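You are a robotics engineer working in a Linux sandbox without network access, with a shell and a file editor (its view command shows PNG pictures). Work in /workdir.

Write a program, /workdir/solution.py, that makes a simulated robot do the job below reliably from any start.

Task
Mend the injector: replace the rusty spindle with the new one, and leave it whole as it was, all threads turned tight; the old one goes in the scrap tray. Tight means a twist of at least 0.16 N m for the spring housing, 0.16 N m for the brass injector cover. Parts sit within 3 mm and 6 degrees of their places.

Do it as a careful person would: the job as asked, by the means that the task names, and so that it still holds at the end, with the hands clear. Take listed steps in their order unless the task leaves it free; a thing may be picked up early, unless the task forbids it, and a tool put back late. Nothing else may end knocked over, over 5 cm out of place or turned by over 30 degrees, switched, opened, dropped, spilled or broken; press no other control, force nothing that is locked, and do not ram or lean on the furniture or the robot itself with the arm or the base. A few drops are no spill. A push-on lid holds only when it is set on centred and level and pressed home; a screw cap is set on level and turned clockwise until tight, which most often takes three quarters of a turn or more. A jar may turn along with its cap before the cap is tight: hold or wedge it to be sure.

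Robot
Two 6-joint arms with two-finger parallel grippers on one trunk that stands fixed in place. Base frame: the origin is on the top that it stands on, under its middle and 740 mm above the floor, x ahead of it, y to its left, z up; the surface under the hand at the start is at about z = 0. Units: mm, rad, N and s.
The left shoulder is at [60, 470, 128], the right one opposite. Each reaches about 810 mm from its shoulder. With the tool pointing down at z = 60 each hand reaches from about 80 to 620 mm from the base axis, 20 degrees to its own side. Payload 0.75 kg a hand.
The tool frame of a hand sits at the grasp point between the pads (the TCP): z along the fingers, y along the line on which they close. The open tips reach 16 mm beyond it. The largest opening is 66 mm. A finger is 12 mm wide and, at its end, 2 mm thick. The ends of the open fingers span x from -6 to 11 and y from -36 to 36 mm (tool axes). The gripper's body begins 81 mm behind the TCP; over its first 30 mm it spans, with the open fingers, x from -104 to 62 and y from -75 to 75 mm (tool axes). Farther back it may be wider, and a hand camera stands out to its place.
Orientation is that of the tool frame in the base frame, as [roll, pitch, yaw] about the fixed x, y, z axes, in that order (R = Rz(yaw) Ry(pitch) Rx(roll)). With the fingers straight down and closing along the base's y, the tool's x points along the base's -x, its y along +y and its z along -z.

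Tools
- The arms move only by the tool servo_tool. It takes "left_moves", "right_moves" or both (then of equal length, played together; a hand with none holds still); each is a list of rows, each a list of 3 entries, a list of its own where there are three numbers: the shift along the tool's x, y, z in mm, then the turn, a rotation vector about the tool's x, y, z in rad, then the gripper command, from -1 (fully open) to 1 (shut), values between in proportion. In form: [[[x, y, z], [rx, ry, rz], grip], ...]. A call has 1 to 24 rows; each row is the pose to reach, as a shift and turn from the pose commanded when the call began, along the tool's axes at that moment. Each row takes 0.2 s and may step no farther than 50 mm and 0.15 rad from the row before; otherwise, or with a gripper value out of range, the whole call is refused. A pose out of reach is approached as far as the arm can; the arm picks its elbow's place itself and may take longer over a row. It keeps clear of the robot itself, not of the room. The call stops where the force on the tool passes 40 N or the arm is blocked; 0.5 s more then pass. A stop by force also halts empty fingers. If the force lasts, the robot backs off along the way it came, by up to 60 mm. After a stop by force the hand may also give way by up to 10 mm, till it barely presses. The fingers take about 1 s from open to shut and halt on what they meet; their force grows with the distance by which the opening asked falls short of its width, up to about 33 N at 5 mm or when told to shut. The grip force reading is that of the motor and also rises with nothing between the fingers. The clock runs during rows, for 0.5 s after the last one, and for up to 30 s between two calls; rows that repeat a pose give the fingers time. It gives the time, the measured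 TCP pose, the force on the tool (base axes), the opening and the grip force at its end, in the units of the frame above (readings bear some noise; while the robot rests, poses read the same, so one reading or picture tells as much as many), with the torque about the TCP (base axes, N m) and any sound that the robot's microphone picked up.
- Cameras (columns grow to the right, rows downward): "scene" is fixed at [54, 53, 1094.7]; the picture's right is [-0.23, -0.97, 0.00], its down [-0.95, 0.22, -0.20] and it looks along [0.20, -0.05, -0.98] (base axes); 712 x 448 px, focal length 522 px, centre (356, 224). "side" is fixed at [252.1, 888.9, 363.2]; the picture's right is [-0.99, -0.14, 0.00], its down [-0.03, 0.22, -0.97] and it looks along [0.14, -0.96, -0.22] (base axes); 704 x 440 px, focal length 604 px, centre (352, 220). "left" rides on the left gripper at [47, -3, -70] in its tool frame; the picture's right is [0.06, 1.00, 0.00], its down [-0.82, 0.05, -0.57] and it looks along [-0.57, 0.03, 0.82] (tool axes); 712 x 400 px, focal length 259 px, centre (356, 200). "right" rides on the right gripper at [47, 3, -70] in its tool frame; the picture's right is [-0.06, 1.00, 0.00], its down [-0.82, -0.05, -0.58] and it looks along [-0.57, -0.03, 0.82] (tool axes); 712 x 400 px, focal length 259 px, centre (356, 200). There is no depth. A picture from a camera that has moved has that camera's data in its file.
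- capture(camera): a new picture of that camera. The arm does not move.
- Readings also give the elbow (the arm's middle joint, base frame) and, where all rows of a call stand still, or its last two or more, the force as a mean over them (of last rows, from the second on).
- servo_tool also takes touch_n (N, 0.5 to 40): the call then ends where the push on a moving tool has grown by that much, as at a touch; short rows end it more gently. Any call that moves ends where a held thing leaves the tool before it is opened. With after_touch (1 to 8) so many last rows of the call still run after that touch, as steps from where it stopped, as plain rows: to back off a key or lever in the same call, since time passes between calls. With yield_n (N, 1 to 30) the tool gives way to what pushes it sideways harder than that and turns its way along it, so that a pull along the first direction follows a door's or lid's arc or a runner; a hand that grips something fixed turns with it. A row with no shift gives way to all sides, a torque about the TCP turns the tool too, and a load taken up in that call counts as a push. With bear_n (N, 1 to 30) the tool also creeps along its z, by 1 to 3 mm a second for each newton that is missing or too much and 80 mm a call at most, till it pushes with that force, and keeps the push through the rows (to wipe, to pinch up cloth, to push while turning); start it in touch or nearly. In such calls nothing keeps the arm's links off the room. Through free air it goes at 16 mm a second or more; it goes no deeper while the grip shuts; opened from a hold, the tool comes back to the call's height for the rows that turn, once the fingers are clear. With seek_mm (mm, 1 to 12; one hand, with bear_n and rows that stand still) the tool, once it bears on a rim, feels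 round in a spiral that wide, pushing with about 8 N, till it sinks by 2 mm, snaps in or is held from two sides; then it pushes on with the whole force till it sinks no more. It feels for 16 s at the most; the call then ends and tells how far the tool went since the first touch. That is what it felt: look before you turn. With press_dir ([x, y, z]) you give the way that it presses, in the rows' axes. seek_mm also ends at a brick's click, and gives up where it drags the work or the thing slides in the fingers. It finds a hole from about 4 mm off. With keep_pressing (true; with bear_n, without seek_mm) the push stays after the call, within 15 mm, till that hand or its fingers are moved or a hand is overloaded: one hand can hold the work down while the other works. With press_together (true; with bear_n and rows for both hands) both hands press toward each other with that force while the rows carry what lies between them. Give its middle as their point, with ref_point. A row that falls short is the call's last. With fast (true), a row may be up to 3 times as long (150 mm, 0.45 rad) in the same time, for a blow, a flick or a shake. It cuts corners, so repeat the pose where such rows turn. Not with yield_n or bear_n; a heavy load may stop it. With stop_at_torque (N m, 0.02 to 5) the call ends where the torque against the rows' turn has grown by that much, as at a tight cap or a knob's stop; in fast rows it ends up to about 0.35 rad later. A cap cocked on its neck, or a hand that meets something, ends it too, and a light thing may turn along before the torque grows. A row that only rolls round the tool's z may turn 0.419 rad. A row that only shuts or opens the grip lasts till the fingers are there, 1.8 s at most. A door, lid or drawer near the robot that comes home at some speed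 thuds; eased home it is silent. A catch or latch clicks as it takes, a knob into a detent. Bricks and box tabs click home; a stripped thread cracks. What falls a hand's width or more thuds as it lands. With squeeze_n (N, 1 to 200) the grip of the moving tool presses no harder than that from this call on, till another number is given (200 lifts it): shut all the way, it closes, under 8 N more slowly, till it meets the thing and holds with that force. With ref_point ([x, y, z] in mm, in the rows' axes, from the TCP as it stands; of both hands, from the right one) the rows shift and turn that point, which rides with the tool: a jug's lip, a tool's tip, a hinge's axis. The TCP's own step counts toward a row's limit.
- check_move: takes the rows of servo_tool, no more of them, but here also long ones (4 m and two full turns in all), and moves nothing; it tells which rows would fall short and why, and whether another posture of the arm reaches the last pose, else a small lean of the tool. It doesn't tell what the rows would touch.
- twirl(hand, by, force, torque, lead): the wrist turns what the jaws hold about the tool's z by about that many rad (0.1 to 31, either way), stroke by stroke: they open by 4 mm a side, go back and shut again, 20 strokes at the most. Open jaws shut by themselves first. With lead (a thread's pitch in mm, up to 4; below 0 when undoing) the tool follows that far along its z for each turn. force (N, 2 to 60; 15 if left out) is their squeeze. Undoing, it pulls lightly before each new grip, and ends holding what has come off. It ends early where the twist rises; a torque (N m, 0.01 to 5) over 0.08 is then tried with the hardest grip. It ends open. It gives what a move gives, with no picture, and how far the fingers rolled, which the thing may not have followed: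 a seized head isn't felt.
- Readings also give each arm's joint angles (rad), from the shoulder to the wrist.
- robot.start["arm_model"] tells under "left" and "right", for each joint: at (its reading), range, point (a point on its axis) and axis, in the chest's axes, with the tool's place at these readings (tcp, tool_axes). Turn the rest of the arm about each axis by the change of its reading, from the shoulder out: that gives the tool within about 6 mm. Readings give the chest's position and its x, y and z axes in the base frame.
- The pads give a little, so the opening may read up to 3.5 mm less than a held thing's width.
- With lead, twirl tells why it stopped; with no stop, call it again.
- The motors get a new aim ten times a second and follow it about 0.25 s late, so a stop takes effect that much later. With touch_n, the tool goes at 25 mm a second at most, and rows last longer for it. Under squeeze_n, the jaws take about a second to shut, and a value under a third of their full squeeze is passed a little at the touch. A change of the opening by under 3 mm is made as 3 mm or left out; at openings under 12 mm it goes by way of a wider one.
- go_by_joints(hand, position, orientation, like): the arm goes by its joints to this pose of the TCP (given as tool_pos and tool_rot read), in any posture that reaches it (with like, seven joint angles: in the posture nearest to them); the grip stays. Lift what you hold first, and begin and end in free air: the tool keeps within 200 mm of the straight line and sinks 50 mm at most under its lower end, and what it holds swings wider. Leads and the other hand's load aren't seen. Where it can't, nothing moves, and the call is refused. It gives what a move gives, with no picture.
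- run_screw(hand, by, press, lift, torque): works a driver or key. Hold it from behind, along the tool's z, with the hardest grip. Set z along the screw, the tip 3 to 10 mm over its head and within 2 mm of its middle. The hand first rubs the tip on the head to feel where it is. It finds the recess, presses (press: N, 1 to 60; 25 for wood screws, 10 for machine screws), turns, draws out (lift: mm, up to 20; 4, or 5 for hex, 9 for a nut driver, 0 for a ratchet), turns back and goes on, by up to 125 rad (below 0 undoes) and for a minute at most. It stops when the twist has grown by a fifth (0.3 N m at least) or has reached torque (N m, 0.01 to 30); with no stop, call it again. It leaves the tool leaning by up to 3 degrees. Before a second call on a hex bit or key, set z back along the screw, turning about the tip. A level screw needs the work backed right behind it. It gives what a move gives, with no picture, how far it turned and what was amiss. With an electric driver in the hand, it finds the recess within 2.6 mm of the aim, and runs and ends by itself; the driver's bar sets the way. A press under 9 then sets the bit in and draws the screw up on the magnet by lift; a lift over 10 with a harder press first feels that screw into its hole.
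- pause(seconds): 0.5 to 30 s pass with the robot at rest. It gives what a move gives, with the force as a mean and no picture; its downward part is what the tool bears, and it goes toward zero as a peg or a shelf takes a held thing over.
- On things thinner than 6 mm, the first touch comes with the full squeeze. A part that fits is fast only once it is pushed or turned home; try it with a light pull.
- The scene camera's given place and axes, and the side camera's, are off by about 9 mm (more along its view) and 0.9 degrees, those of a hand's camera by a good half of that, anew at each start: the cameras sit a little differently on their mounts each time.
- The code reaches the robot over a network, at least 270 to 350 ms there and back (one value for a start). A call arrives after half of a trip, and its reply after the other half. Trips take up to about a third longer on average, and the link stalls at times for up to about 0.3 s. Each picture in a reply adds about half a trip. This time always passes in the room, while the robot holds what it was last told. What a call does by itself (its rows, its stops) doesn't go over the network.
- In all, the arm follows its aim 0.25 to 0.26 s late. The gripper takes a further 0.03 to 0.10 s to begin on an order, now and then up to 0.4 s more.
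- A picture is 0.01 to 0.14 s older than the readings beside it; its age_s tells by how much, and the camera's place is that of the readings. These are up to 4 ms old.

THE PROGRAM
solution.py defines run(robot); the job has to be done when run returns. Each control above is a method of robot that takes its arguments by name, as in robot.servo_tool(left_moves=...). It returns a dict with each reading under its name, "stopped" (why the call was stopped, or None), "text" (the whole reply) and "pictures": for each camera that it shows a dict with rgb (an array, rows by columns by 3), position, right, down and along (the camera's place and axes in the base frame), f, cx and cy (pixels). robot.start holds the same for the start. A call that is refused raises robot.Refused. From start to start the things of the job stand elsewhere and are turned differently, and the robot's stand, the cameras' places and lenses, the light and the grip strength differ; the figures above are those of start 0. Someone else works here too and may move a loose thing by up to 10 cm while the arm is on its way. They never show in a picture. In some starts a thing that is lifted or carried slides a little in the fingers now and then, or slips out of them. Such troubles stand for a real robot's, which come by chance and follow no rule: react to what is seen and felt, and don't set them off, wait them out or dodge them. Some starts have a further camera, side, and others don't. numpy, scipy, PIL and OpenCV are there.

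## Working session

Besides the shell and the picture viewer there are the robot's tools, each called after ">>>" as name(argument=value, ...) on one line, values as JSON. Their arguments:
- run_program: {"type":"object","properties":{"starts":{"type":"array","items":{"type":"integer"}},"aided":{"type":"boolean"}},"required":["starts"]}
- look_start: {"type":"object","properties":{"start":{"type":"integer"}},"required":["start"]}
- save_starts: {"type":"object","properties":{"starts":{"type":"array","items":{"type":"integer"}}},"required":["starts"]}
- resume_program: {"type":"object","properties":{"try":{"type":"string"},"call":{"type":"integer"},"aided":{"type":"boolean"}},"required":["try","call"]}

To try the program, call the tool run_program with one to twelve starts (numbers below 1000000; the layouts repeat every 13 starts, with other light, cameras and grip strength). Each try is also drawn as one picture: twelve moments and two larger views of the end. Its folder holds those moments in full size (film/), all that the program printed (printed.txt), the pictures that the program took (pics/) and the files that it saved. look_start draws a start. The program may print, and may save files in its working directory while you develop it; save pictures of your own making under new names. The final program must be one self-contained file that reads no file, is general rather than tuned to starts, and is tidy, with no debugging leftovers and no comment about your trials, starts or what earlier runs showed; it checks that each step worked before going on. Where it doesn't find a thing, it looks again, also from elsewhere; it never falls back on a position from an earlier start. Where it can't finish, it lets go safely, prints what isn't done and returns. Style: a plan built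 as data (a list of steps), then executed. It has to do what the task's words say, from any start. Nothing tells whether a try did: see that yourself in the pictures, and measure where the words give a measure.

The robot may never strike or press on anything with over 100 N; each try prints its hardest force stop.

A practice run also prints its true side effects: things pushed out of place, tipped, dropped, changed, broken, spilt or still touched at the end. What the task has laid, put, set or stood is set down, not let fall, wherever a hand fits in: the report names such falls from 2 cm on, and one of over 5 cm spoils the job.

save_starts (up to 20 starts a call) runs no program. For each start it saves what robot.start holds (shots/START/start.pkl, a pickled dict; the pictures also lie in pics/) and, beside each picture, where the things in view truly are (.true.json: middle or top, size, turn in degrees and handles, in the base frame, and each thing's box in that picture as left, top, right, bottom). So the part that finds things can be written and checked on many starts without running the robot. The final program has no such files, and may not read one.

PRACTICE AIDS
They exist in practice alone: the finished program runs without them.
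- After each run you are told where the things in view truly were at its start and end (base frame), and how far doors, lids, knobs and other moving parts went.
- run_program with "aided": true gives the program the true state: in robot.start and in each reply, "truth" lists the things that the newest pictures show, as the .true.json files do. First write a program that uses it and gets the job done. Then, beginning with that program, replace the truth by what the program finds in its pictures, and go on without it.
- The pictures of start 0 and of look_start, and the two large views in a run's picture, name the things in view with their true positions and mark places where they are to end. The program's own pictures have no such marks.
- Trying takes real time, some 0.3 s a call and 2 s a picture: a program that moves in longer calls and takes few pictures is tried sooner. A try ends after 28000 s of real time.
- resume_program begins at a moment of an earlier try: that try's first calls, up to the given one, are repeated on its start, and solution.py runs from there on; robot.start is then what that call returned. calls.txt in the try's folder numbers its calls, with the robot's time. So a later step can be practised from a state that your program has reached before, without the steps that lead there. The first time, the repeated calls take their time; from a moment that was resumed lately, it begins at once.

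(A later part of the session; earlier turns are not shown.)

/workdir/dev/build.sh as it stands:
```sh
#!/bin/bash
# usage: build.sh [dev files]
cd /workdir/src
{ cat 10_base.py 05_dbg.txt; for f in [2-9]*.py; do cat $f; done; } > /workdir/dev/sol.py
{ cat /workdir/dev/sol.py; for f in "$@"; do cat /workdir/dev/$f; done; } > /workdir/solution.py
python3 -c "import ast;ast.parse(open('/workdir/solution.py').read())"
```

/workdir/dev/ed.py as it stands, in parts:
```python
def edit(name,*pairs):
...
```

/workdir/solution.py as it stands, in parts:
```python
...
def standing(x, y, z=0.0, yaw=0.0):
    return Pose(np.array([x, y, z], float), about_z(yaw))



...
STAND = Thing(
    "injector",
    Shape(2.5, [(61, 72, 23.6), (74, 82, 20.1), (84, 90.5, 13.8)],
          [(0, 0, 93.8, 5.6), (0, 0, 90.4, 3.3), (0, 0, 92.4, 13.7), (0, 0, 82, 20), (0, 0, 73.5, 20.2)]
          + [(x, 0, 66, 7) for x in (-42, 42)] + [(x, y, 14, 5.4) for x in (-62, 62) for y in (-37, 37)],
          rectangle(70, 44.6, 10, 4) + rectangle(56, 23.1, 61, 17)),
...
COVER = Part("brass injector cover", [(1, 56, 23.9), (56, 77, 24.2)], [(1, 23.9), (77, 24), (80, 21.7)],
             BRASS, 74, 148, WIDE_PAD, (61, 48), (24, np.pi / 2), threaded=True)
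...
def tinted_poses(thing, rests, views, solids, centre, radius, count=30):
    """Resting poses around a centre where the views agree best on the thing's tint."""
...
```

```bash
cd /workdir; cat src/70_bench*
```

```text
# ---------------------------------------------------------------- seeing and handling

# Joint angles of the left arm from which its camera sees the bench; the right arm mirrors them.
FAN = [(-0.25, -0.3, 1.55, 0, 1.9, 0), (-0.7, -0.6, 1.75, 0, 2.0, 0), (-1.28, -0.35, 1.6, 0, 2.1, 0),
       (-1.3, -0.1, 1.35, 0, 1.9, -0.9), (-1.25, 0.25, 0.9, 0.3, 1.85, -1.3), (-1.3, 0.35, 0.7, 0, 2.1, 0),
       (-0.95, 0.3, 0.8, 0, 2.0, 0.8), (-0.8, 0.1, 1.1, -0.15, 1.6, 1.9), (-0.45, -0.1, 1.35, 0.3, 1.65, 1.6),
       (-0.8, -0.2, 1.45, 0, 2.1, 0), (-0.65, -0.3, 1.3, -0.4, 2.1, -0.3)]
FAN_HEIGHT = 320.0


@dataclass
class Grasp:
    """How to take a part: the tool's pose, the part's pose in the tool frame, and its width between the fingers."""
    tool: Pose
    hold: Pose
    width: float


class Bench:
    """What is known of the things on the bench, and the moves that find, take and place them."""

    def __init__(self, robot):
        self.arms = [Arm(robot, side) for side in ("left", "right")]
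        self.poses = {}
        self.last_seen = {}
        self.ruled_out = []
        self.survey_views = []
        self.bare = None
        self.part = self.hold = self.width = self.bias = None

    # -- moving

    def solids(self, *without):
        return Solids(ROBOT_PIECES + [pose.outer(piece) for thing, pose in self.poses.items()
                                      if thing not in without for piece in thing.pieces])

    def space(self):
        load = self.hold.outer(self.part.skin()) if self.part else ()
        return Space(self.arm, self.solids(self.part), max(self.arm.width, self.arm.opening), load)

    def rise(self):
        for _ in range(3):
            goal = self.space().above(self.arm.tool)
            if goal.p[2] < self.arm.tool.p[2] + 1:
                break
            self.arm.glide(goal.moved(EZ * (6 if self.part else 2)), 8)

    def travel(self, goal):
        self.rise()
        self.arm.follow(self.space().route(goal), 20 if self.part else 32)

    def go_home(self):
        self.travel(self.arm.tool_at(self.arm.home))

    def use(self, arm):
        """Put an arm to work and the other one out of its way."""
        if arm is not self.arm:
            self.go_home()
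            self.arm = arm
        if arm.wood is None:
            self.calibrate_arm()

    # -- looking

    def open_wide(self):
        if not self.part and self.arm.opening < FULL_OPENING:
            self.rise()
            self.arm.grip(FULL_OPENING)

    def fan(self):
        self.open_wide()
        mirror = np.sign(self.arm.shoulder[1]) ** np.array([1, 0, 0, 1, 0, 1])
        views = []
        for q in FAN:
            self.travel(self.arm.tool_at(q * mirror))
            views.append(self.arm.look())
        return views

    def calibrate_arm(self):
        arm = self.arm
        arm.glide(arm.tool.moved(EZ * max(FAN_HEIGHT - arm.tool.p[2], 1)), 25)
        views = self.survey_views + self.fan()
        if not calibrate(arm, views):
            raise Trouble(f"the {arm.side} camera cannot make out the bench")
        self.survey_views = views

    def look_around(self, target, height, count, lean_cost=500):
        self.open_wide()
        tools = self.space().viewpoints(target, height, count, lean_cost)
        views = []
        for tool in tools[::-1] if self.arm.q[5] > 0 else tools:
            self.travel(tool)
            views.append(self.arm.look())
        return views

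    def look_at(self, thing, count=3):
        pose = self.poses[thing]
        top = pose.outer(np.vstack(thing.pieces)).max(0)[2]
        return self.look_around(np.r_[thing.middle(pose)[:2], top], max(top + 22, TRAVEL_FLOOR + 20), count)

    def refit(self, thing, views, slack):
        """Correct a thing's pose by the views, if they show it about there."""
        fit = fit_resting(thing, self.poses[thing], views, self.solids(thing), slack)
        trace("refit", thing.name, fit.pose.p, fit.pose.p - self.poses[thing].p, fit.support, fit.extent)
        if fit.support > SEEN:
            self.poses[thing] = fit.pose
        return fit.support > SEEN

    def lose(self, thing):
        self.last_seen[thing] = thing.middle(self.poses.pop(thing))

    def seat(self, part, height=None):
        """The part's pose on the injector's axis: where it comes to rest by itself, or at a height."""
        rest = part.seat + THREAD_LENGTH * part.threaded
        return standing(*self.poses[STAND].p[:2], rest if height is None else height)

    def search(self, thing, views, centre, radius):
        """Look for a thing in the views, within about a radius of a centre."""
        solids = self.solids(thing)
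        guesses = [pose for pose in tinted_poses(thing, thing.rests, views, solids, centre, radius)
                   if all(length(thing.middle(pose) - place) > 8 for place in self.ruled_out)]
        if thing in self.last_seen and isinstance(thing, Part):
            guesses.append(self.seat(thing))
            for holder in LEDGES.keys() & self.poses.keys():
                places = self.poses[holder].outer(LEDGES[holder])
                guesses += edged_poses(thing, views, self.solids(thing, holder), places)
        pose = best_of(thing, guesses, views, solids)
        if pose:
            self.poses[thing] = pose
        return pose is not None

    def hunt(self, thing):
        """Look for a thing ever farther from where it was last seen."""
        centre = np.r_[self.last_seen.get(thing, self.poses[STAND].p)[:2], 0]
        views = self.look_around(centre, 170, 4, 100)
        if self.search(thing, views, centre, 250):
            return
        for yaw in YAWS[::4]:
            views += self.look_around(centre + 150 * heading(yaw), 170, 2, 200)
        if self.search(thing, views, centre, 380):
            return
        for arm in self.arms if not self.part else [self.arm]:
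            self.use(arm)
            if self.search(thing, self.fan(), centre, 650):
                return
        raise Trouble(f"the {thing.name} is nowhere to be seen")

    def inspect(self, thing):
        """Make sure from close by of where a thing is; tells whether it is where it was thought to be."""
        if thing not in self.poses:
            self.hunt(thing)
        views = self.look_at(thing)
        if not views:
            raise Trouble(f"the {self.arm.side} arm cannot get a view of the {thing.name}")
        if self.refit(thing, views, 3):
            return True
        self.lose(thing)
        if not self.search(thing, views, self.last_seen[thing], 220):
            self.ruled_out.append(self.last_seen[thing])
        return False

    def check_grip(self):
        """Let go of the part in mind if it has left the fingers."""
        if self.part and self.arm.width < 0.5 * self.width:
            part, self.part = self.part, None
            self.poses[part] = self.arm.tool @ self.hold
            self.lose(part)
            raise Trouble(f"the {part.name} is not in the fingers")

    def hold_seen(self):
        """The part's pose in the tool frame as a new picture shows it, or None."""
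        view = self.arm.look()
        guess, pad = view.tool @ self.hold.moved(self.bias), view.tool @ Pose(self.part.pad, np.eye(3))
        near, far = (fit_outline(self.part.shape, guess, [view], self.solids(self.part), pad, freedom)
                     for freedom in ([2, 0.7, 2, 0.02, 0.06, 0], [4, 0.7, 7, 0.02, 0.2, 0]))
        fit = far if far.support > near.support + 0.05 else near
        trace("measure", self.part.name, (view.tool.inverse() @ fit.pose).p - self.bias, np.degrees(turn_of((view.tool.inverse() @ fit.pose).R @ self.hold.R.T)), [round(f.support, 2) for f in (near, far)], fit.extent)
        return view.tool.inverse() @ fit.pose if fit.support > SEEN - 0.1 else None

    def measure(self):
        """See how the part sits in the fingers now."""
        self.check_grip()
        seen = self.hold_seen()
        if seen:
            self.hold = seen.moved(-self.bias)
        self.poses[self.part] = self.arm.tool @ self.hold

    # -- taking

    def grasp_for(self, arm, part, pose, goals):
        """The best grasp for taking a part from a pose to one of the goal poses, or None."""
        solids = self.solids(part)
        ways = sorted((2.0 * rank + 4 * abs(slant) + (slant > 0), height, slant)
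                      for rank, height in enumerate(part.holds) for slant in spread(1.8, 0.15))
        best, least = None, np.inf
        for handicap, height, slant in ways:
            if handicap >= least:
                break
            hold, width = part.held(height, slant), part.diameter(height)
            space = Space(arm, solids, min(width + PLAY, FULL_OPENING))
            cost, spin = space.cheapest(spins(pose), hold)
            if handicap + cost < least:
                cost += handicap + space.cheapest(goals, hold)[0]
                if cost < least:
                    best, least = Grasp(spin @ hold.inverse(), hold, width), cost
                    way = height, slant, cost
        if best: trace("  way", arm.side, way, arm.joints(best.tool))
        return best

    def reach_round(self, part, grasp):
        """Bring the open fingers down round a part, following it in the picture."""
        arm, tool = self.arm, grasp.tool
        self.travel(self.space().above(tool))
        arm.grip(grasp.width + PLAY)
        top = self.poses[part].outer(part.skin()).max(0)[2]
        for rise in (top + 6 - tool.outer(arm.TIP)[2], 0):
            arm.glide(tool.moved(EZ * rise), 8)
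            before = self.poses[part].p
            if not self.refit(part, [arm.look()], 1.5):
                self.lose(part)
                raise Trouble(f"the {part.name} is no longer there")
            tool = tool.moved(self.poses[part].p - before)
            arm.settle(tool.moved(EZ * rise), part.pad, across=1.0)

    def close_on(self, part, grasp):
        self.arm.grip(0)
        trace("closed", part.name, self.arm.width)
        if abs(self.arm.width + 1 - grasp.width) > 3.5:
            raise Trouble(f"the fingers did not close properly on the {part.name}")

    def lift(self, part, hold):
        self.part, self.hold, self.width = part, hold, self.arm.width + 1
        self.rise()
        self.measure()

    def take(self, part, goals):
        """Take a loose part up in a way that suits one of the goal poses."""
        if not self.inspect(part):
            raise Trouble(f"the {part.name} is not where it was")
        grasp = self.grasp_for(self.arm, part, self.poses[part], goals)
        if not grasp:
            raise Trouble(f"there is no way to take the {part.name}")
        self.reach_round(part, grasp)
        known = self.arm.tool.inner(part.middle(self.poses[part]))
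        self.close_on(part, grasp)
        self.part, self.hold, self.bias = part, grasp.hold, np.zeros(3)
        seen = self.hold_seen()
        if seen:
            sight = unit(known - self.arm.mount.p)
            self.bias = sight * np.clip(sight @ (part.middle(seen) - known), -3, 3)
            trace("bias", part.name, self.bias, part.middle(seen) - known)
        self.lift(part, (seen or grasp.hold).moved(-self.bias))

    # -- placing

    def free_spots(self, part, arm):
        """Bare places with room round them that an arm reaches, the handiest first."""
        points, room = self.bare
        gaps = self.solids(part).distance(points + 20 * EZ)
        merit = (np.minimum(gaps, 90) + np.minimum(room, 70) - 0.5 * length(points - self.poses[STAND].p)
                 + 0.7 * np.minimum(length(points[:, :2] - arm.shoulder[:2]), 300))
        if NEW_SPINDLE in self.poses and part is not NEW_SPINDLE:
            merit += 0.7 * np.minimum(length(points - self.poses[NEW_SPINDLE].p), 220)
        space = Space(arm, self.solids(part), FULL_OPENING)
        for index in np.argsort(-merit):
            if gaps[index] > 55 and any(space.cost(Pose(points[index] + 25 * EZ, about_z(yaw) @ DOWN)) < 8
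                                        for yaw in YAWS[::4]):
                yield points[index]

    def carry(self, goals):
        """Carry the part to above the goal pose that suits the hand best, and tell which one that is."""
        cost, goal = Space(self.arm, self.solids(self.part), self.width + PLAY).cheapest(goals, self.hold)
        if cost == np.inf:
            raise Trouble(f"the hand has no room to place the {self.part.name}")
        self.travel(self.space().above(goal @ self.hold.inverse()))
        self.measure()
        return goal

    def let_go(self):
        self.poses[self.part] = self.arm.tool @ self.hold
        self.part = None
        self.arm.relax()
        self.arm.grip(self.width + PLAY)

    def set_down(self, goals):
        """Set the part down gently in one of the goal poses."""
        arm, part = self.arm, self.part
        goal = self.carry(goals)
        arm.glide(goal.moved(14 * EZ) @ self.hold.inverse(), 10)
        self.measure()
        arm.settle(goal.moved(10 * EZ) @ self.hold.inverse(), self.hold.p, across=2.0, along=2.0)
        arm.glide(goal.moved(-3 * EZ) @ self.hold.inverse(), 2.5, free=False)
        self.check_grip()
        trace("down", part.name, arm.tool.outer(self.hold.p) - goal.p)
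        self.let_go()
        place = np.r_[part.middle(self.poses[part])[:2], 0]
        rests = [rest.moved(place) for rest in part.rests]
        self.poses[part] = max(rests, key=lambda rest: rest.axis @ goal.axis)
        self.rise()
```

```bash
cd /workdir; cat src/80_job*; cat dev/log.py
```

```text
# ---------------------------------------------------------------- the steps of the job

STROKE = 1.5  # the wrist turns this far either way
STOP_TWIST = 0.2
SNUG_TWIST = 0.3


class Job(Bench):
    """Each step can be begun again from wherever a trouble has left it."""

    def survey(self):
        """Calibrate the arm and find the things on the bench."""
        for arm in self.arms:
            self.use(arm)
            views, centre = self.survey_views, np.array([300, 0.25 * arm.shoulder[1]])
            for thing in (LEAFLET, TRAY):
                self.search(thing, views, centre, 550)
            solids = self.solids(STAND, COVER)
            guesses = tinted_poses(COVER, [standing(0, 0, COVER.seat)], views, solids, centre, 550, 12)
            cover = best_of(COVER, guesses, views, solids)
            if cover:
                break
        else:
            raise Trouble("the injector is nowhere to be seen")
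        self.arms.sort(key=lambda arm: length(arm.shoulder - cover.p))
        self.use(self.arms[0])
        self.poses[COVER] = cover
        stand = best_of(STAND, [rest.moved(cover.p * [1, 1, 0]) for rest in STAND.rests], views, self.solids(STAND))
        if not stand:
            raise Trouble("the injector's stand cannot be made out")
        self.poses[STAND] = stand
        self.search(BLOCK, views, centre, 550)
        views = [view for view in self.survey_views if view.arm is self.arm]
        views += self.look_around(stand.p + 60 * EZ, 180, 7, 50)
        for yaw in YAWS[::8]:
            views += self.look_around(stand.p + 140 * heading(yaw + 1.5), 105, 1)
        if not calibrate(self.arm, views):
            raise Trouble("the close views of the bench do not agree")
        self.survey_views = views
        for thing in list(self.poses):
            if not self.refit(thing, views, 4):
                self.search(thing, views, centre, 550)
        for thing in (TRAY, BLOCK, NEW_SPINDLE):
            if thing not in self.poses:
                self.search(thing, views, stand.p * [1, 0.5, 0], 330)
        for part in (HOUSING, COLLAR, SPRING, RUSTY_SPINDLE):
            self.poses[part] = self.seat(part, part.seat)
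        self.bare = bare_places(views, self.poses[STAND].p)

    def find(self, thing):
        if thing not in self.poses:
            self.hunt(thing)
        self.use(self.arms[0])

    def locate(self, thing):
        """Find a thing and make sure of it from close by."""
        self.find(thing)
        if length(self.poses[thing].p - self.arm.shoulder) > 680:
            self.use(self.arms[1])
        if not self.inspect(thing):
            raise Trouble(f"the {thing.name} is not where it seemed to be")

    def on_injector(self, part):
        return length(self.poses[part].p[:2] - self.poses[STAND].p[:2]) < 8 and self.poses[part].p[2] > 50

    def ready_to_turn(self, part):
        """Bring the fingers round a threaded part; tells the grasp and the wrist angles that bound a stroke."""
        if not self.inspect(part) or not self.on_injector(part):
            raise Trouble(f"the {part.name} is not on the injector")
        height = part.holds[0]
        pad = self.poses[part].outer([0, 0, height])
        x, y, _ = pad - self.arm.shoulder
        facing = about_z(np.arctan2(y, x))
        leans = [facing @ turn(EX * lean) @ DOWN for lean in sorted(spread(0.13, 0.005), key=abs)]
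        tools = [Pose(pad - R @ part.pad, R) for R in leans]
        tool = next((tool for tool in tools if within_limits(self.arm.joints(tool) * [1.002, 1, 1, 1, 1, 1])), None)
        if not tool:
            raise Trouble(f"the {part.name} is out of reach")
        grasp = Grasp(tool, part.held(height, 0), part.diameter(height))
        self.reach_round(part, grasp)
        space = Space(self.arm, self.solids(part), grasp.width + PLAY)
        blocked = [angle for angle in spread(STROKE, 0.25) if space.gaps(np.r_[self.arm.q[:5], angle]).min() < 0]
        low = max([-STROKE] + [angle + 0.25 for angle in blocked if angle < 0])
        high = min([STROKE] + [angle - 0.25 for angle in blocked if angle >= 0])
        if high - low < 0.5:
            raise Trouble(f"the hand has no room to turn the {part.name}")
        return grasp, low, high

    def unscrew(self, part):
        """Undo a threaded part stroke by stroke, till a light pull lifts it off."""
        arm = self.arm
        grasp, low, high = self.ready_to_turn(part)
        turned, needed = 0.0, 2 * np.pi * THREAD_TURNS
        while turned < 2 * needed:
            arm.roll(high)
            self.close_on(part, grasp)
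            stopped = arm.roll(low, **({"stop_at_torque": 0.4} if turned else {}))
            turned += max(high - arm.q[5], 1.0)
            trace("stroke", turned, stopped, arm.twist(), arm.tool.p)
            if stopped or turned > needed + 0.3:
                before = arm.tool
                arm.glide(before.moved(20 * EZ), 4, free=False)
                trace("pull", arm.tool.p - before.p)
                if arm.tool.p[2] > before.p[2] + 6:
                    self.bias = np.zeros(3)
                    return self.lift(part, part.held(part.holds[0] - THREAD_LENGTH, 0))
                arm.glide(before, 4, free=False)
            arm.grip(grasp.width + PLAY)
        raise Trouble(f"the {part.name} does not come off")

    def set_aside(self, part):
        """Take a part off the injector and stand it on a free place."""
        if not self.part:
            self.find(part)
            if not self.on_injector(part):
                return
        spot = next(self.free_spots(part, self.arm), None)
        if spot is None:
            raise Trouble(f"there is no free place for the {part.name}")
        goals = spins(standing(*spot))
        if not self.part and part.threaded:
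            self.unscrew(part)
        elif not self.part:
            self.take(part, goals)
        self.set_down(goals)
        if not self.refit(part, [self.arm.look()], 3) and not self.inspect(part):
            raise Trouble(f"the {part.name} did not stay where it was set down")

    def relay(self, part, goals):
        """Lay a part that cannot go straight to its goal where the working arm can take it well."""
        main = self.arms[0]
        for arm in self.arms:
            for spot in itertools.islice(self.free_spots(part, main), 0, 200, 20):
                if length(spot[:2] - arm.shoulder[:2]) > 560:
                    continue
                rests = [rest.moved(spot) for rest in part.rests[1::2]]
                stops = [spin for rest in rests if self.grasp_for(main, part, rest, goals[::2]) for spin in spins(rest)]
                if stops and self.grasp_for(arm, part, self.poses[part], stops):
                    self.use(arm)
                    self.take(part, stops)
                    return self.set_down(stops)
        raise Trouble(f"the {part.name} is out of reach")

    def fetch(self, part, goals):
        """Have a part in the working hand, held so that it can go to one of the goal poses."""
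        if self.part:
            return
        self.find(part)
        if not self.grasp_for(self.arm, part, self.poses[part], goals):
            self.relay(part, goals)
            self.use(self.arms[0])
        self.take(part, goals)

    def in_tray(self, part):
        return np.all(np.abs(self.poses[TRAY].inner(part.middle(self.poses[part]))) < [59, 44, 28])

    def tray_poses(self, part):
        floor = np.r_[self.poses[TRAY].p[:2], TRAY_FLOOR]
        return [part.resting(floor, about_z(yaw) @ about_y(tip)) for yaw in YAWS for tip in (-1.2, 1.2)]

    def scrap(self, part):
        """Lay a part in the scrap tray."""
        self.find(TRAY)
        if not self.part:
            self.find(part)
            if self.in_tray(part):
                return
        self.fetch(part, self.tray_poses(part))
        if not self.inspect(TRAY):
            raise Trouble("the scrap tray is not where it was")
        self.set_down(self.tray_poses(part))
        views = self.look_at(TRAY)
        self.lose(part)
        if not self.search(part, views, self.last_seen[part], 150) or not self.in_tray(part):
            raise Trouble(f"the {part.name} is not in the tray")

    def fit(self, part):
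        """Slide a part onto the injector's axis till it rests on its seat."""
        seat = self.seat(part)
        goals = spins(seat.moved(6 * EZ))
        self.fetch(part, goals)
        arm, R = self.arm, self.carry(goals).R

        def at(height):
            return Pose(np.r_[seat.p[:2], height], R) @ self.hold.inverse()

        arm.glide(at(part.mouth + 7), 6)
        self.measure()
        arm.settle(at(part.mouth + 3), self.hold.p)
        trace("aligned", part.name, arm.tool.outer(self.hold.p) - seat.p)
        for height in list(np.arange(part.mouth - 4, seat.p[2], -10)) + [seat.p[2] - 3]:
            arm.glide(at(height), 2, free=False)
            foot = arm.tool.outer(self.hold.p)
            trace("  want", height, foot - np.r_[seat.p[:2], 0])
            if foot[2] > max(height, seat.p[2]) + 6:
                break
        self.measure()
        pose = self.poses[part]
        trace("inserted", part.name, pose.p - seat.p, pose.axis)
        if pose.p[2] > min(seat.p[2] + 8, part.mouth - 4) or length(part.middle(pose) - part.middle(seat)) > 9:
            raise Trouble(f"the {part.name} did not slide on")
        self.let_go()
        self.poses[part] = seat
        self.rise()
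        if not self.inspect(part) or length(self.poses[part].p - seat.p) > 2.5:
            raise Trouble(f"the {part.name} does not sit on its seat")

    def tighten(self, part):
        """Screw a part down stroke by stroke till it stops, then draw it up tight."""
        arm = self.arm
        grasp, low, high = self.ready_to_turn(part)
        turned = 0.0
        while True:
            arm.roll(low)
            self.close_on(part, grasp)
            stopped = arm.roll(high, 0.15, stop_at_torque=STOP_TWIST)
            turned += arm.q[5] - low
            trace("stroke", turned, stopped, arm.twist(), arm.tool.p)
            if stopped:
                break
            if turned > 4 * np.pi * THREAD_TURNS:
                raise Trouble(f"the thread of the {part.name} does not take")
            arm.grip(grasp.width + PLAY)
        for _ in range(16):
            if -arm.twist() > SNUG_TWIST + 0.05:
                break
            arm.roll(arm.q[5] + arm.lag[5] + 0.007)
            trace("snug", arm.q[5], arm.lag[5], arm.twist())
        arm.grip(grasp.width + PLAY)
        self.poses[part] = self.seat(part, part.seat)
        self.rise()
        if not self.inspect(part) or abs(self.poses[part].p[2] - part.seat) > 2.5:
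            raise Trouble(f"the {part.name} is not screwed home")

    def withdraw(self):
        self.open_wide()
        self.go_home()

    def get_clear(self):
        """After a trouble: free the fingers unless they carry a part, and lift the hand."""
        try:
            self.check_grip()
        except Trouble:
            pass
        if not self.part and self.arm.opening == 0:
            self.arm.grip(self.arm.width + PLAY)
        self.rise()


PLAN = [
    ("survey the bench", Job.survey),
    ("find the new spindle", Job.locate, NEW_SPINDLE),
    ("unscrew the cover and set it aside", Job.set_aside, COVER),
    ("unscrew the spring housing and set it aside", Job.set_aside, HOUSING),
    ("set the collar aside", Job.set_aside, COLLAR),
    ("set the spring aside", Job.set_aside, SPRING),
    ("lay the rusty spindle in the scrap tray", Job.scrap, RUSTY_SPINDLE),
    ("fit the new spindle", Job.fit, NEW_SPINDLE),
    ("fit the spring", Job.fit, SPRING),
    ("fit the collar", Job.fit, COLLAR),
    ("fit the spring housing", Job.fit, HOUSING),
    ("tighten the spring housing", Job.tighten, HOUSING),
    ("fit the cover", Job.fit, COVER),
    ("tighten the cover", Job.tighten, COVER),
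    ("withdraw the hand", Job.withdraw),
]
ATTEMPTS = 6


def run(robot):
    job = Job(robot)
    for index, (title, step, *things) in enumerate(PLAN):
        for attempt in range(ATTEMPTS):
            try:
                trace("==", title, attempt, job.arm.reply["clock"])
                if attempt:
                    job.get_clear()
                step(job, *things)
                break
            except (Trouble, robot.Refused) as trouble:
                print(f"Trouble in the step '{title}': {trouble}")
        else:
            print("Not done: " + "; ".join(title for title, *_ in PLAN[index:]))
            return
    print("The injector is mended.")


# ---- dev logging
VIEWS=[]; _T={}; _TAG=['']; _LOG=open('log.txt','w')
def trace(*a):
    s=' '.join([('%.2f'%x if isinstance(x,float) else str(x)) for x in a])
    if a[0]=='==': _TAG[0]=a[1]
    if a[0] in ('aligned','inserted','closed','down') and a[1] in _T:
        t=_T[a[1]]; s+=' | true %s tilt %s'%(np.array(t['centre'])-_T.get('axis',0),t['tilt'])
    _LOG.write(s+'\n'); _LOG.flush()
_print=print
def print(*a): _print(*a); trace('!!',*a)
def TRUTH(reply): return {t['name']:t for t in reply.get('truth',[]) if 'centre' in t}
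_read=Arm.read
def _rd(self,reply):
    _read(self,reply)
    T=TRUTH(reply)
    if 'axis' not in _T and COVER.name in T: _T['axis']=np.array(T[COVER.name]['centre'])*[1,1,0]
    job=_JOB[0] if _JOB else None
    for n,t in T.items():
        if n in _T and length(np.array(t['centre'])-_T[n]['centre'])>3 and not (job and job.part and job.part.name==n):
            trace('   ~moved',reply['clock'],n,_T[n]['centre'],'->',t['centre'],t['tilt'],'tool',self.tool.p)
        _T[n]=t
    ex=[l for l in reply.get('text','').split('\n') if l and not l.startswith(('right','chest','left','clock'))]
    F=reply.get(self.side+'_ft_force')
    if F is not None and length(np.array(F))>25: trace('   ~force',reply['clock'],F,self.tool.p)
    if reply.get('stopped') or any('sound' in l or 'heard' in l for l in ex): trace('   ~reply',reply.get('clock'),reply.get('stopped'),ex)
Arm.read=_rd
_look=Arm.look
def _lk(self):
    v=_look(self); VIEWS.append((v,_TAG[0],self.width,dict(_T),self.reply['clock'],None if not _JOB else {t.name:(p.p,p.R) for t,p in _JOB[0].poses.items()},None if not _JOB or not _JOB[0].part else (_JOB[0].part.name,_JOB[0].hold.p,_JOB[0].hold.R)))
    trace('   [view %d]'%(len(VIEWS)-1)); 
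    for o in VIEWS[:-30]:
        if o[0] not in _JOB[0].survey_views: o[0].maps.clear()
    return v
Arm.look=_lk
_JOB=[]; _init=Job.__init__
def _in(self,robot): _init(self,robot); _JOB.append(self)
Job.__init__=_in
_run=run
def run(robot):
    try: _run(robot)
    finally:
        trace('end',_JOB[0].arm.reply['clock'],_time.time()-_T0)
        _pickle.dump([dict(tag=tag,rgb=cv2.imencode('.jpg',v.rgb,[1,97,cv2.IMWRITE_JPEG_SAMPLING_FACTOR,cv2.IMWRITE_JPEG_SAMPLING_FACTOR_444])[1],f=v.f,q=v.q,cam=(v.camera.p,v.camera.R),tool=(v.tool.p,v.tool.R),w=w,truth=T,clock=c,poses=P,held=H,side=v.arm.side,wood=v.arm.wood,errors=v.arm.errors) for v,tag,w,T,c,P,H in VIEWS],open('views.pkl','wb'))
```

```bash
cd /workdir/dev; cat ed.py; cat t0.py; cat show.py; cat > /tmp/e.py <<'EOF'
from ed import edit
edit('80_job.py',
"""            guesses = tinted_poses(COVER, [standing(0, 0, COVER.seat)], views, solids, centre, 550, 12)
""",
"""            guesses = tinted_poses(COVER, [standing(0, 0, COVER.seat)], views, solids, centre, 550, 12)
            guesses += [standing(*pose.p[:2], COVER.seat)
                        for pose in tinted_poses(STAND, STAND.rests, views, solids, centre, 550, 3)]
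""")
EOF
python3 /tmp/e.py 2>&1 || (cp /tmp/e.py ./e_tmp.py && python3 e_tmp.py); ./build.sh log.py; grep -n "STAND.rests" ../solution.py
```

```text
def edit(name,*pairs):
    p='/workdir/src/'+name; s=open(p).read()
    for a,b in zip(pairs[::2],pairs[1::2]):
        if isinstance(a,tuple):
            i=s.index(a[0]); j=s.index(a[1],i+1) if a[1] else len(s); s=s[:i]+b+s[j:]
        else:
            assert s.count(a)==1,(s.count(a),a); s=s.replace(a,b)
    open(p,'w').write(s)
import sys,pickle,time,numpy as np,cv2
sys.path.insert(0,'/workdir/dev')
from sol import *
import sol
class A: pass
THINGS={t.name:t for t in (STAND,TRAY,BLOCK,LEAFLET,COVER,HOUSING,COLLAR,SPRING,RUSTY_SPINDLE,NEW_SPINDLE)}
def mkview(d):
    rgb=d['rgb'] if d['rgb'].ndim==3 else cv2.imdecode(d['rgb'],1)
    v=View(dict(rgb=rgb,f=d['f'],cx=rgb.shape[1]/2,cy=rgb.shape[0]/2),Pose(*d['cam']))
    v.tool=Pose(*d['tool']); v.hide_fingers(d['w']); v.tag=d['tag']; v.truth=d['truth']; v.w=d['w']; v.q=d['q']; v.d=d
    v.arm=A(); v.arm.wood=d.get('wood'); v.poses={THINGS[n]:Pose(*p) for n,p in (d.get('poses') or {}).items()}
    return v
def rundir(run):
    import glob
    return run if '/' in run else '/workdir/runs/'+run
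def load(run,sel=None):
    D=pickle.load(open(rundir(run)+'/views.pkl','rb'))
    return [mkview(d) for d in (D if sel is None else [D[i] for i in sel])]
class FakeRobot:
    def __init__(s): s.start=pickle.load(open('/workdir/shots/0/start.pkl','rb'))
def jobat(v):
    j=Job(FakeRobot()); j.arm=[a for a in j.arms if a.side==v.d['side']][0]
    j.arm.errors=v.d['errors']; j.arm.wood=v.d['wood']; j.arm.q=v.q; j.poses=dict(v.poses); j.arm.width=j.arm.opening=v.w
    if v.d['held']: j.part=THINGS[v.d['held'][0]]; j.hold=Pose(*v.d['held'][1:]); j.width=v.w+1
    return j
NOTHING=Solids([drum(1,-900,-890)])
def crop(view,items,centre,half=60,sc=4,flip=True):
    c=np.round(view.project(np.array(centre,float))).astype(int)
    M=np.array([[sc,0,-(c[0]-half)*sc],[0,sc,-(c[1]-half)*sc]],float)
    im=cv2.warpAffine(view.rgb[...,::-1].copy(),M,(int(2*half*sc),int(2*half*sc)),flags=cv2.INTER_CUBIC)
    for k,(s,p) in enumerate(items):
        _,px,_=traced(getattr(s,'shape',s),p,view,NOTHING)
        for u in px@M[:,:2].T+M[:,2]: cv2.circle(im,(int(round(u[0])),int(round(u[1]))),1,[(0,255,0),(255,0,255),(255,255,0),(0,0,255)][k%4],-1)
    return im[::-1,::-1].copy() if flip else im
def whole(view,overlay=True):
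    im=view.rgb[...,::-1].copy()
    P=dict(view.poses)
    if view.d.get('held'): P[THINGS[view.d['held'][0]]]=view.tool@Pose(*view.d['held'][1:])
    if overlay:
        for t,p in P.items():
            S=Solids([drum(1,-900,-890)]+[pp.outer(c) for tt,pp in P.items() if tt is not t for c in tt.pieces])
            for u in traced(t.shape,p,view,S)[1][::2]: im[int(round(u[1])),int(round(u[0]))]=(0,255,0)
    return im[::-1,::-1].copy()
def sheet(ims,cols,out='/workdir/m0.png'):
    ims=list(ims)
    while len(ims)%cols: ims.append(np.zeros_like(ims[0]))
    cv2.imwrite(out,np.vstack([np.hstack(ims[i:i+cols]) for i in range(0,len(ims),cols)]))
def label(im,t):
    cv2.putText(im,str(t),(4,14),0,0.45,(0,255,255),1); return im
from t0 import *
ids=[int(a) for a in sys.argv[2:]]
V=load(sys.argv[1],ids)
sheet([label(whole(v),f'{i} {v.tag} {v.d["clock"]}') for i,v in zip(ids,V)],2 if len(V)<7 else 3)
Traceback (most recent call last):
  File "/tmp/e.py", line 1, in <module>
    from ed import edit
ModuleNotFoundError: No module named 'ed'
1318:                        for pose in tinted_poses(STAND, STAND.rests, views, solids, centre, 550, 3)]
1327:        stand = best_of(STAND, [rest.moved(cover.p * [1, 1, 0]) for rest in STAND.rests], views, self.solids(STAND))
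```

>>> run_program(starts=[1,2,3,4,5,6,7,8,9,10,11,12], aided=true)

```text
start 1: the simulator could not run this start; take another

start 2: the program ran to its end; ended at 1565 s after 657 calls; force stops 0; side effects: none; picture: runs/017_start2/film.png
truly, at the start (base frame, mm): new spindle middle [109.0, 123.0, 38.0], turned 124.0 degrees; brass injector cover middle [140.0, 200.0, 114.0], turned -90.0 degrees; scrap tray top [230.0, -20.0, 4.0], turned -90.0 degrees; leaflet middle [436.0, 284.0, 133.0], turned -82.0 degrees; wax tin middle [527.0, -411.0, 23.0], turned -83.0 degrees; carton middle [540.0, -290.0, 45.0], turned -90.0 degrees
truly, at the end (base frame, mm): new spindle middle [140.0, 200.0, 102.0], turned 131.0 degrees; brass injector cover middle [140.0, 200.0, 114.0], turned -56.0 degrees; rusty spindle middle [228.0, -15.0, 14.0], turned 158.0 degrees; scrap tray top [230.0, -20.0, 4.0], turned -90.0 degrees; leaflet middle [436.0, 284.0, 133.0], turned -82.0 degrees; wax tin middle [527.0, -411.0, 23.0], turned -83.0 degrees; carton middle [540.0, -290.0, 45.0], turned -90.0 degrees
The injector is mended.

start 3: the simulator could not run this start; take another

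start 4: the simulator could not run this start; take another

start 5: the program did not end by itself; ended at 37 s after 23 calls; force stops 0; side effects: none; picture: runs/017_start5/film.png
truly, at the start (base frame, mm): new spindle middle [173.0, 71.0, 38.0], turned -168.0 degrees; brass injector cover middle [240.0, 200.0, 114.0], turned -90.0 degrees; scrap tray top [330.0, -20.0, 4.0], turned -90.0 degrees; leaflet middle [478.0, 310.0, 133.0], turned -77.0 degrees; wax tin middle [627.0, -411.0, 23.0], turned -83.0 degrees
truly, at the end (base frame, mm): new spindle middle [173.0, 71.0, 38.0], turned -168.0 degrees; brass injector cover middle [240.0, 200.0, 114.0], turned -90.0 degrees; scrap tray top [330.0, -20.0, 4.0], turned -90.0 degrees; leaflet middle [478.0, 310.0, 133.0], turned -77.0 degrees; wax tin middle [627.0, -411.0, 23.0], turned -83.0 degrees

start 6: the simulator could not run this start; take another

start 7: the simulator could not run this start; take another

start 8: the simulator could not run this start; take another

start 9: the program ran to its end; ended at 1492 s after 646 calls; force stops 0; side effects: none; picture: runs/017_start9/film.png
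truly, at the start (base frame, mm): new spindle middle [134.0, 45.0, 38.0], turned -152.0 degrees; brass injector cover middle [240.0, 200.0, 114.0], turned -90.0 degrees; scrap tray top [330.0, -20.0, 4.0], turned -90.0 degrees; leaflet middle [454.0, 294.0, 133.0], turned -79.0 degrees; wax tin middle [627.0, -411.0, 23.0], turned -83.0 degrees
truly, at the end (base frame, mm): new spindle middle [240.0, 200.0, 102.0], turned -92.0 degrees; brass injector cover middle [240.0, 200.0, 114.0], turned -117.0 degrees; rusty spindle middle [324.0, -7.0, 14.0], turned 160.0 degrees; scrap tray top [330.0, -20.0, 4.0], turned -90.0 degrees; leaflet middle [454.0, 294.0, 133.0], turned -79.0 degrees; wax tin middle [627.0, -411.0, 23.0], turned -83.0 degrees
The injector is mended.

start 10: the program ran to its end; ended at 480 s after 185 calls; force stops 0; side effects: inj collar is still touched; picture: runs/017_start10/film.png
truly, at the start (base frame, mm): new spindle middle [184.0, 276.0, 38.0], turned 72.0 degrees; brass injector cover middle [190.0, 200.0, 114.0], turned -90.0 degrees; scrap tray top [280.0, -20.0, 4.0], turned -90.0 degrees; wax tin middle [577.0, -411.0, 23.0], turned -83.0 degrees; leaflet middle [531.0, 187.0, 133.0], turned -83.0 degrees; carton middle [590.0, -290.0, 45.0], turned -90.0 degrees
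truly, at the end (base frame, mm): new spindle middle [184.0, 276.0, 38.0], turned 72.0 degrees; blue pressure spring middle [190.0, 200.0, 118.0], turned -90.0 degrees; bronze spring collar middle [189.0, 200.0, 164.0], turned -90.0 degrees; spring housing middle [329.0, 261.0, 32.0], turned -40.0 degrees; brass injector cover middle [338.0, 141.0, 40.0], turned -49.0 degrees; rusty spindle middle [190.0, 200.0, 102.0], turned -90.0 degrees; scrap tray top [280.0, -20.0, 4.0], turned -90.0 degrees; spindle block middle [160.0, 0.0, 15.0], turned -90.0 degrees; scrap tray middle [280.0, -20.0, 14.0], turned -90.0 degrees; leaflet middle [531.0, 187.0, 133.0], turned -83.0 degrees; wax tin middle [577.0, -411.0, 23.0], turned -83.0 degrees; carton middle [590.0, -290.0, 45.0], turned -90.0 degrees
Trouble in the step 'set the collar aside': the hand has no room to place the bronze spring collar
Trouble in the step 'set the collar aside': the hand has no room to place the bronze spring collar
Trouble in the step 'set the collar aside': the hand has no room to place the bronze spring collar
Trouble in the step 'set the collar aside': the hand has no room to place the bronze spring collar
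Trouble in the step 'set the collar aside': the hand has no room to place the bronze spring collar
Trouble in the step 'set the collar aside': the hand has no room to place the bronze spring collar
Not done: set the collar aside; set the spring aside; lay the rusty spindle in the scrap tray; fit the new spindle; fit the spring; fit the collar; fit the spring housing; tighten the spring housing; fit the cover; tighten the cover; withdraw the hand

start 11: the program did not end by itself; ended at 434 s after 177 calls; force stops 0; side effects: none; picture: runs/017_start11/film.png
truly, at the start (base frame, mm): new spindle middle [242.0, 69.0, 10.0], turned 172.0 degrees; brass injector cover middle [240.0, 200.0, 114.0], turned -90.0 degrees; scrap tray top [330.0, -20.0, 4.0], turned -90.0 degrees; leaflet middle [465.0, 301.0, 133.0], turned -83.0 degrees; wax tin middle [627.0, -411.0, 23.0], turned -83.0 degrees
truly, at the end (base frame, mm): new spindle middle [242.0, 69.0, 10.0], turned 172.0 degrees; blue pressure spring middle [240.0, 200.0, 118.0], turned -90.0 degrees; bronze spring collar middle [240.0, 200.0, 136.0], turned -90.0 degrees; spring housing middle [300.0, 330.0, 32.0], turned -34.0 degrees; brass injector cover middle [121.0, 210.0, 40.0], turned -77.0 degrees; rusty spindle middle [240.0, 200.0, 102.0], turned -90.0 degrees; scrap tray top [330.0, -20.0, 4.0], turned -90.0 degrees; leaflet middle [465.0, 301.0, 133.0], turned -83.0 degrees; scrap tray middle [330.0, -20.0, 14.0], turned -90.0 degrees; spindle block middle [194.0, -47.0, 15.0], turned -99.0 degrees; wax tin middle [627.0, -411.0, 23.0], turned -83.0 degrees

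start 12: the simulator could not run this start; take another
```

```bash
cd /workdir/runs; ls -d 017*; for s in 5 11; do echo "--- $s"; ls 017_start$s; tail -5 017_start$s/printed.txt; tail -8 017_start$s/log.txt; tail -3 017_start$s/calls.txt | cut -c1-300; done; free -m; nproc; cat /sys/fs/cgroup/memory.max /sys/fs/cgroup/memory.peak /sys/fs/cgroup/memory.events 2>/dev/null; dmesg 2>/dev/null | tail; ps aux --sort=-rss | head; df -h /workdir
```

```text
017_start1
017_start10
017_start11
017_start12
017_start2
017_start3
017_start4
017_start5
017_start6
017_start7
017_start8
017_start9
--- 5
calls.txt
film
film.png
log.txt
pics
printed.txt
solution.py
   [view 7]
   [view 8]
   [view 9]
   [view 10]
calibrate 50 2970 0.33 [  -0.01   -5.62   -5.5  -106.84  -33.08  -71.18    0.23   -4.97   -1.96    2.36    1.98   -5.36    2.16    1.69    0.      0.  ]
search leaflet [(array([501., 182., 133.]), 0.51, 0.49), (array([459., 395., 133.]), 0.61, 0.57), (array([479., 290., 134.]), 0.87, 0.83)]
search scrap tray [(array([306., -48.,  14.]), 0.49, 0.48), (array([308., -19.,  14.]), 0.53, 0.52), (array([324., -35.,  12.]), 0.86, 0.83)]
search brass injector cover [(array([ 536., -147.,  115.]), 0.28, 0.27), (array([240., 189., 115.]), 0.72, 0.71), (array([240., 189., 115.]), 0.72, 0.7)]
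21 33.8 s capture
22 36.1 s servo_tool
23 36.4 s capture
--- 11
calls.txt
film
film.png
log.txt
pics
printed.txt
solution.py
measure spring housing [-0.52  0.02 45.96] [-0.05 -0.   -0.  ] [0.78, 0.78] 124
down spring housing [-1.05  0.63 -0.04] | true [ 60. 130.  32.] tilt 0
   [view 41]
refit spring housing [305.18 330.98   0.01] [ 0.37 -0.02  0.01] 0.75 230
== set the collar aside 0 410.00
   [view 42]
   [view 43]
   [view 44]
175 430.1 s servo_tool
176 433.6 s servo_tool
177 434.1 s capture
               total        used        free      shared  buff/cache   available
Mem:            3984         354        3487          13         363        3630
Swap:              0           0           0
2
USER       PID %CPU %MEM    VSZ   RSS TTY      STAT START   TIME COMMAND
root         1  0.6  0.3  66772 14236 ?        S<Ll 16:35   0:44 /process_api --firecracker-init --addr 0.0.0.0:2024 --max-ws-buffer-size 32768 --block-local-connections --log-vsock-port 5002 --control-vsock-port 5001 --listen-vsock-port 2024 --tcp-readiness-only --auth-required
agent    32560  0.0  0.1   7112  4228 ?        R    18:32   0:00 ps aux --sort=-rss
agent      443  0.0  0.0   6092  3296 ?        Ss   16:35   0:00 bash /dev/fd/3
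agent    32540  0.0  0.0   6092  3288 ?        S    18:32   0:00 bash /dev/fd/3
agent    32561  0.0  0.0   7696  3160 ?        S    18:32   0:00 head
agent    32541  0.0  0.0   5832  3056 ?        S    18:32   0:00 bash /dev/fd/3
root         2  0.0  0.0      0     0 ?        S    16:35   0:00 [kthreadd]
Filesystem      Size  Used Avail Use% Mounted on
/dev/vda        252G  2.9G   79G   4% /
```

```bash
cd /workdir/runs; for d in 017*; do echo "$d: $(ls --time-style=full-iso -l $d | awk 'NR>1{print $7,$9}' | cut -c1-8,19- | tr '\n' ' ')"; done; for s in 1 3 4 6 7 8 12; do echo "-- $s"; tail -2 017_start$s/log.txt 2>/dev/null| cut -c1-200; done
```

```text
017_start1: 18:12:37 log.txt 18:12:37 pics 18:10:09 printed.txt 18:10:08 solution.py 
017_start10: 00:00:00 calls.txt 18:24:05 film 00:00:00 film.png 18:23:53 log.txt 18:23:52 pics 18:23:53 printed.txt 18:10:26 solution.py 18:23:53 views.pkl 
017_start11: 00:00:00 calls.txt 18:23:49 film 00:00:00 film.png 18:22:45 log.txt 18:22:45 pics 18:10:28 printed.txt 18:10:27 solution.py 
017_start12: 18:12:45 log.txt 18:12:37 pics 18:10:18 printed.txt 18:10:17 solution.py 
017_start2: 00:00:00 calls.txt 18:32:34 film 00:00:00 film.png 18:32:11 log.txt 18:32:07 pics 18:32:11 printed.txt 18:10:27 solution.py 18:32:11 views.pkl 
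017_start3: 18:12:47 log.txt 18:12:37 pics 18:10:08 printed.txt 18:10:08 solution.py 
017_start4: 18:12:49 log.txt 18:12:37 pics 18:10:08 printed.txt 18:10:08 solution.py 
017_start5: 00:00:00 calls.txt 18:12:40 film 00:00:00 film.png 18:10:45 log.txt 18:12:37 pics 18:10:07 printed.txt 18:10:07 solution.py 
017_start6: 18:12:44 log.txt 18:12:37 pics 18:10:16 printed.txt 18:10:16 solution.py 
017_start7: 18:12:42 log.txt 18:12:37 pics 18:10:19 printed.txt 18:10:18 solution.py 
017_start8: 18:12:47 log.txt 18:12:37 pics 18:10:17 printed.txt 18:10:17 solution.py 
017_start9: 00:00:00 calls.txt 18:32:06 film 00:00:00 film.png 18:31:44 log.txt 18:31:42 pics 18:31:44 printed.txt 18:10:28 solution.py 18:31:44 views.pkl 
-- 1
search scrap tray [(array([336., -22.,  15.]), 0.53, 0.51), (array([336., -51.,  16.]), 0.53, 0.51), (array([320., -37.,  14.]), 0.89, 0.86)]
search brass injector cover [(array([ 537., -158.,  114.]), 0.33, 0.32), (array([236., 188., 115.]), 0.8, 0.79), (array([236., 188., 115.]), 0.8, 0.79)]
-- 3
search brass injector cover [(array([ 205., -295.,  114.]), 0.29, 0.27), (array([126., 138., 115.]), 0.76, 0.74), (array([126., 138., 115.]), 0.76, 0.74)]
search injector [(array([126., 138.,  48.]), 0.71, 0.7), (array([126., 138.,  47.]), 0.71, 0.7), (array([126., 138.,  48.]), 0.71, 0.7)]
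-- 4
search brass injector cover [(array([458., 333., 112.]), 0.34, 0.3), (array([138., 200., 114.]), 0.73, 0.7), (array([138., 200., 114.]), 0.73, 0.7)]
search injector [(array([138., 200.,  47.]), 0.71, 0.69), (array([138., 200.,  47.]), 0.71, 0.69), (array([138., 200.,  47.]), 0.71, 0.69)]
-- 6
search leaflet [(array([-257.,  191.,  130.]), 0.71, 0.48), (array([556.,  71., 133.]), 0.55, 0.52), (array([546., 178., 133.]), 0.84, 0.8)]
search scrap tray [(array([296.,   4.,  10.]), 0.38, 0.37), (array([324.,  31.,  16.]), 0.44, 0.43), (array([311.,  48.,  11.]), 0.79, 0.77)]
-- 7
calibrate 55 3247 0.24 [ 0.01  0.91 -4.03 21.22 10.09 25.37  5.54  2.    1.47  1.13  1.76  6.96  2.02  2.28  0.    0.  ]
search leaflet [(array([466., 275., 132.]), 0.57, 0.55), (array([477.,  57., 132.]), 0.63, 0.61), (array([471., 168., 133.]), 0.89, 0.86)]
-- 8
search leaflet [(array([402., 176., 131.]), 0.56, 0.54), (array([426., 494., 131.]), 0.63, 0.59), (array([411., 286., 133.]), 0.88, 0.85)]
search scrap tray [(array([300., -36.,  16.]), 0.48, 0.47), (array([284., -23.,  14.]), 0.89, 0.86), (array([284., -23.,  14.]), 0.9, 0.86)]
-- 12
search leaflet [(array([ 634., -426.,  132.]), 0.26, 0.24), (array([666., 180., 132.]), 0.56, 0.53), (array([635., 283., 133.]), 0.83, 0.78)]
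search scrap tray [(array([449., -11.,  13.]), 0.48, 0.47), (array([416.,  -9.,  15.]), 0.47, 0.46), (array([434., -26.,  12.]), 0.86, 0.84)]
```

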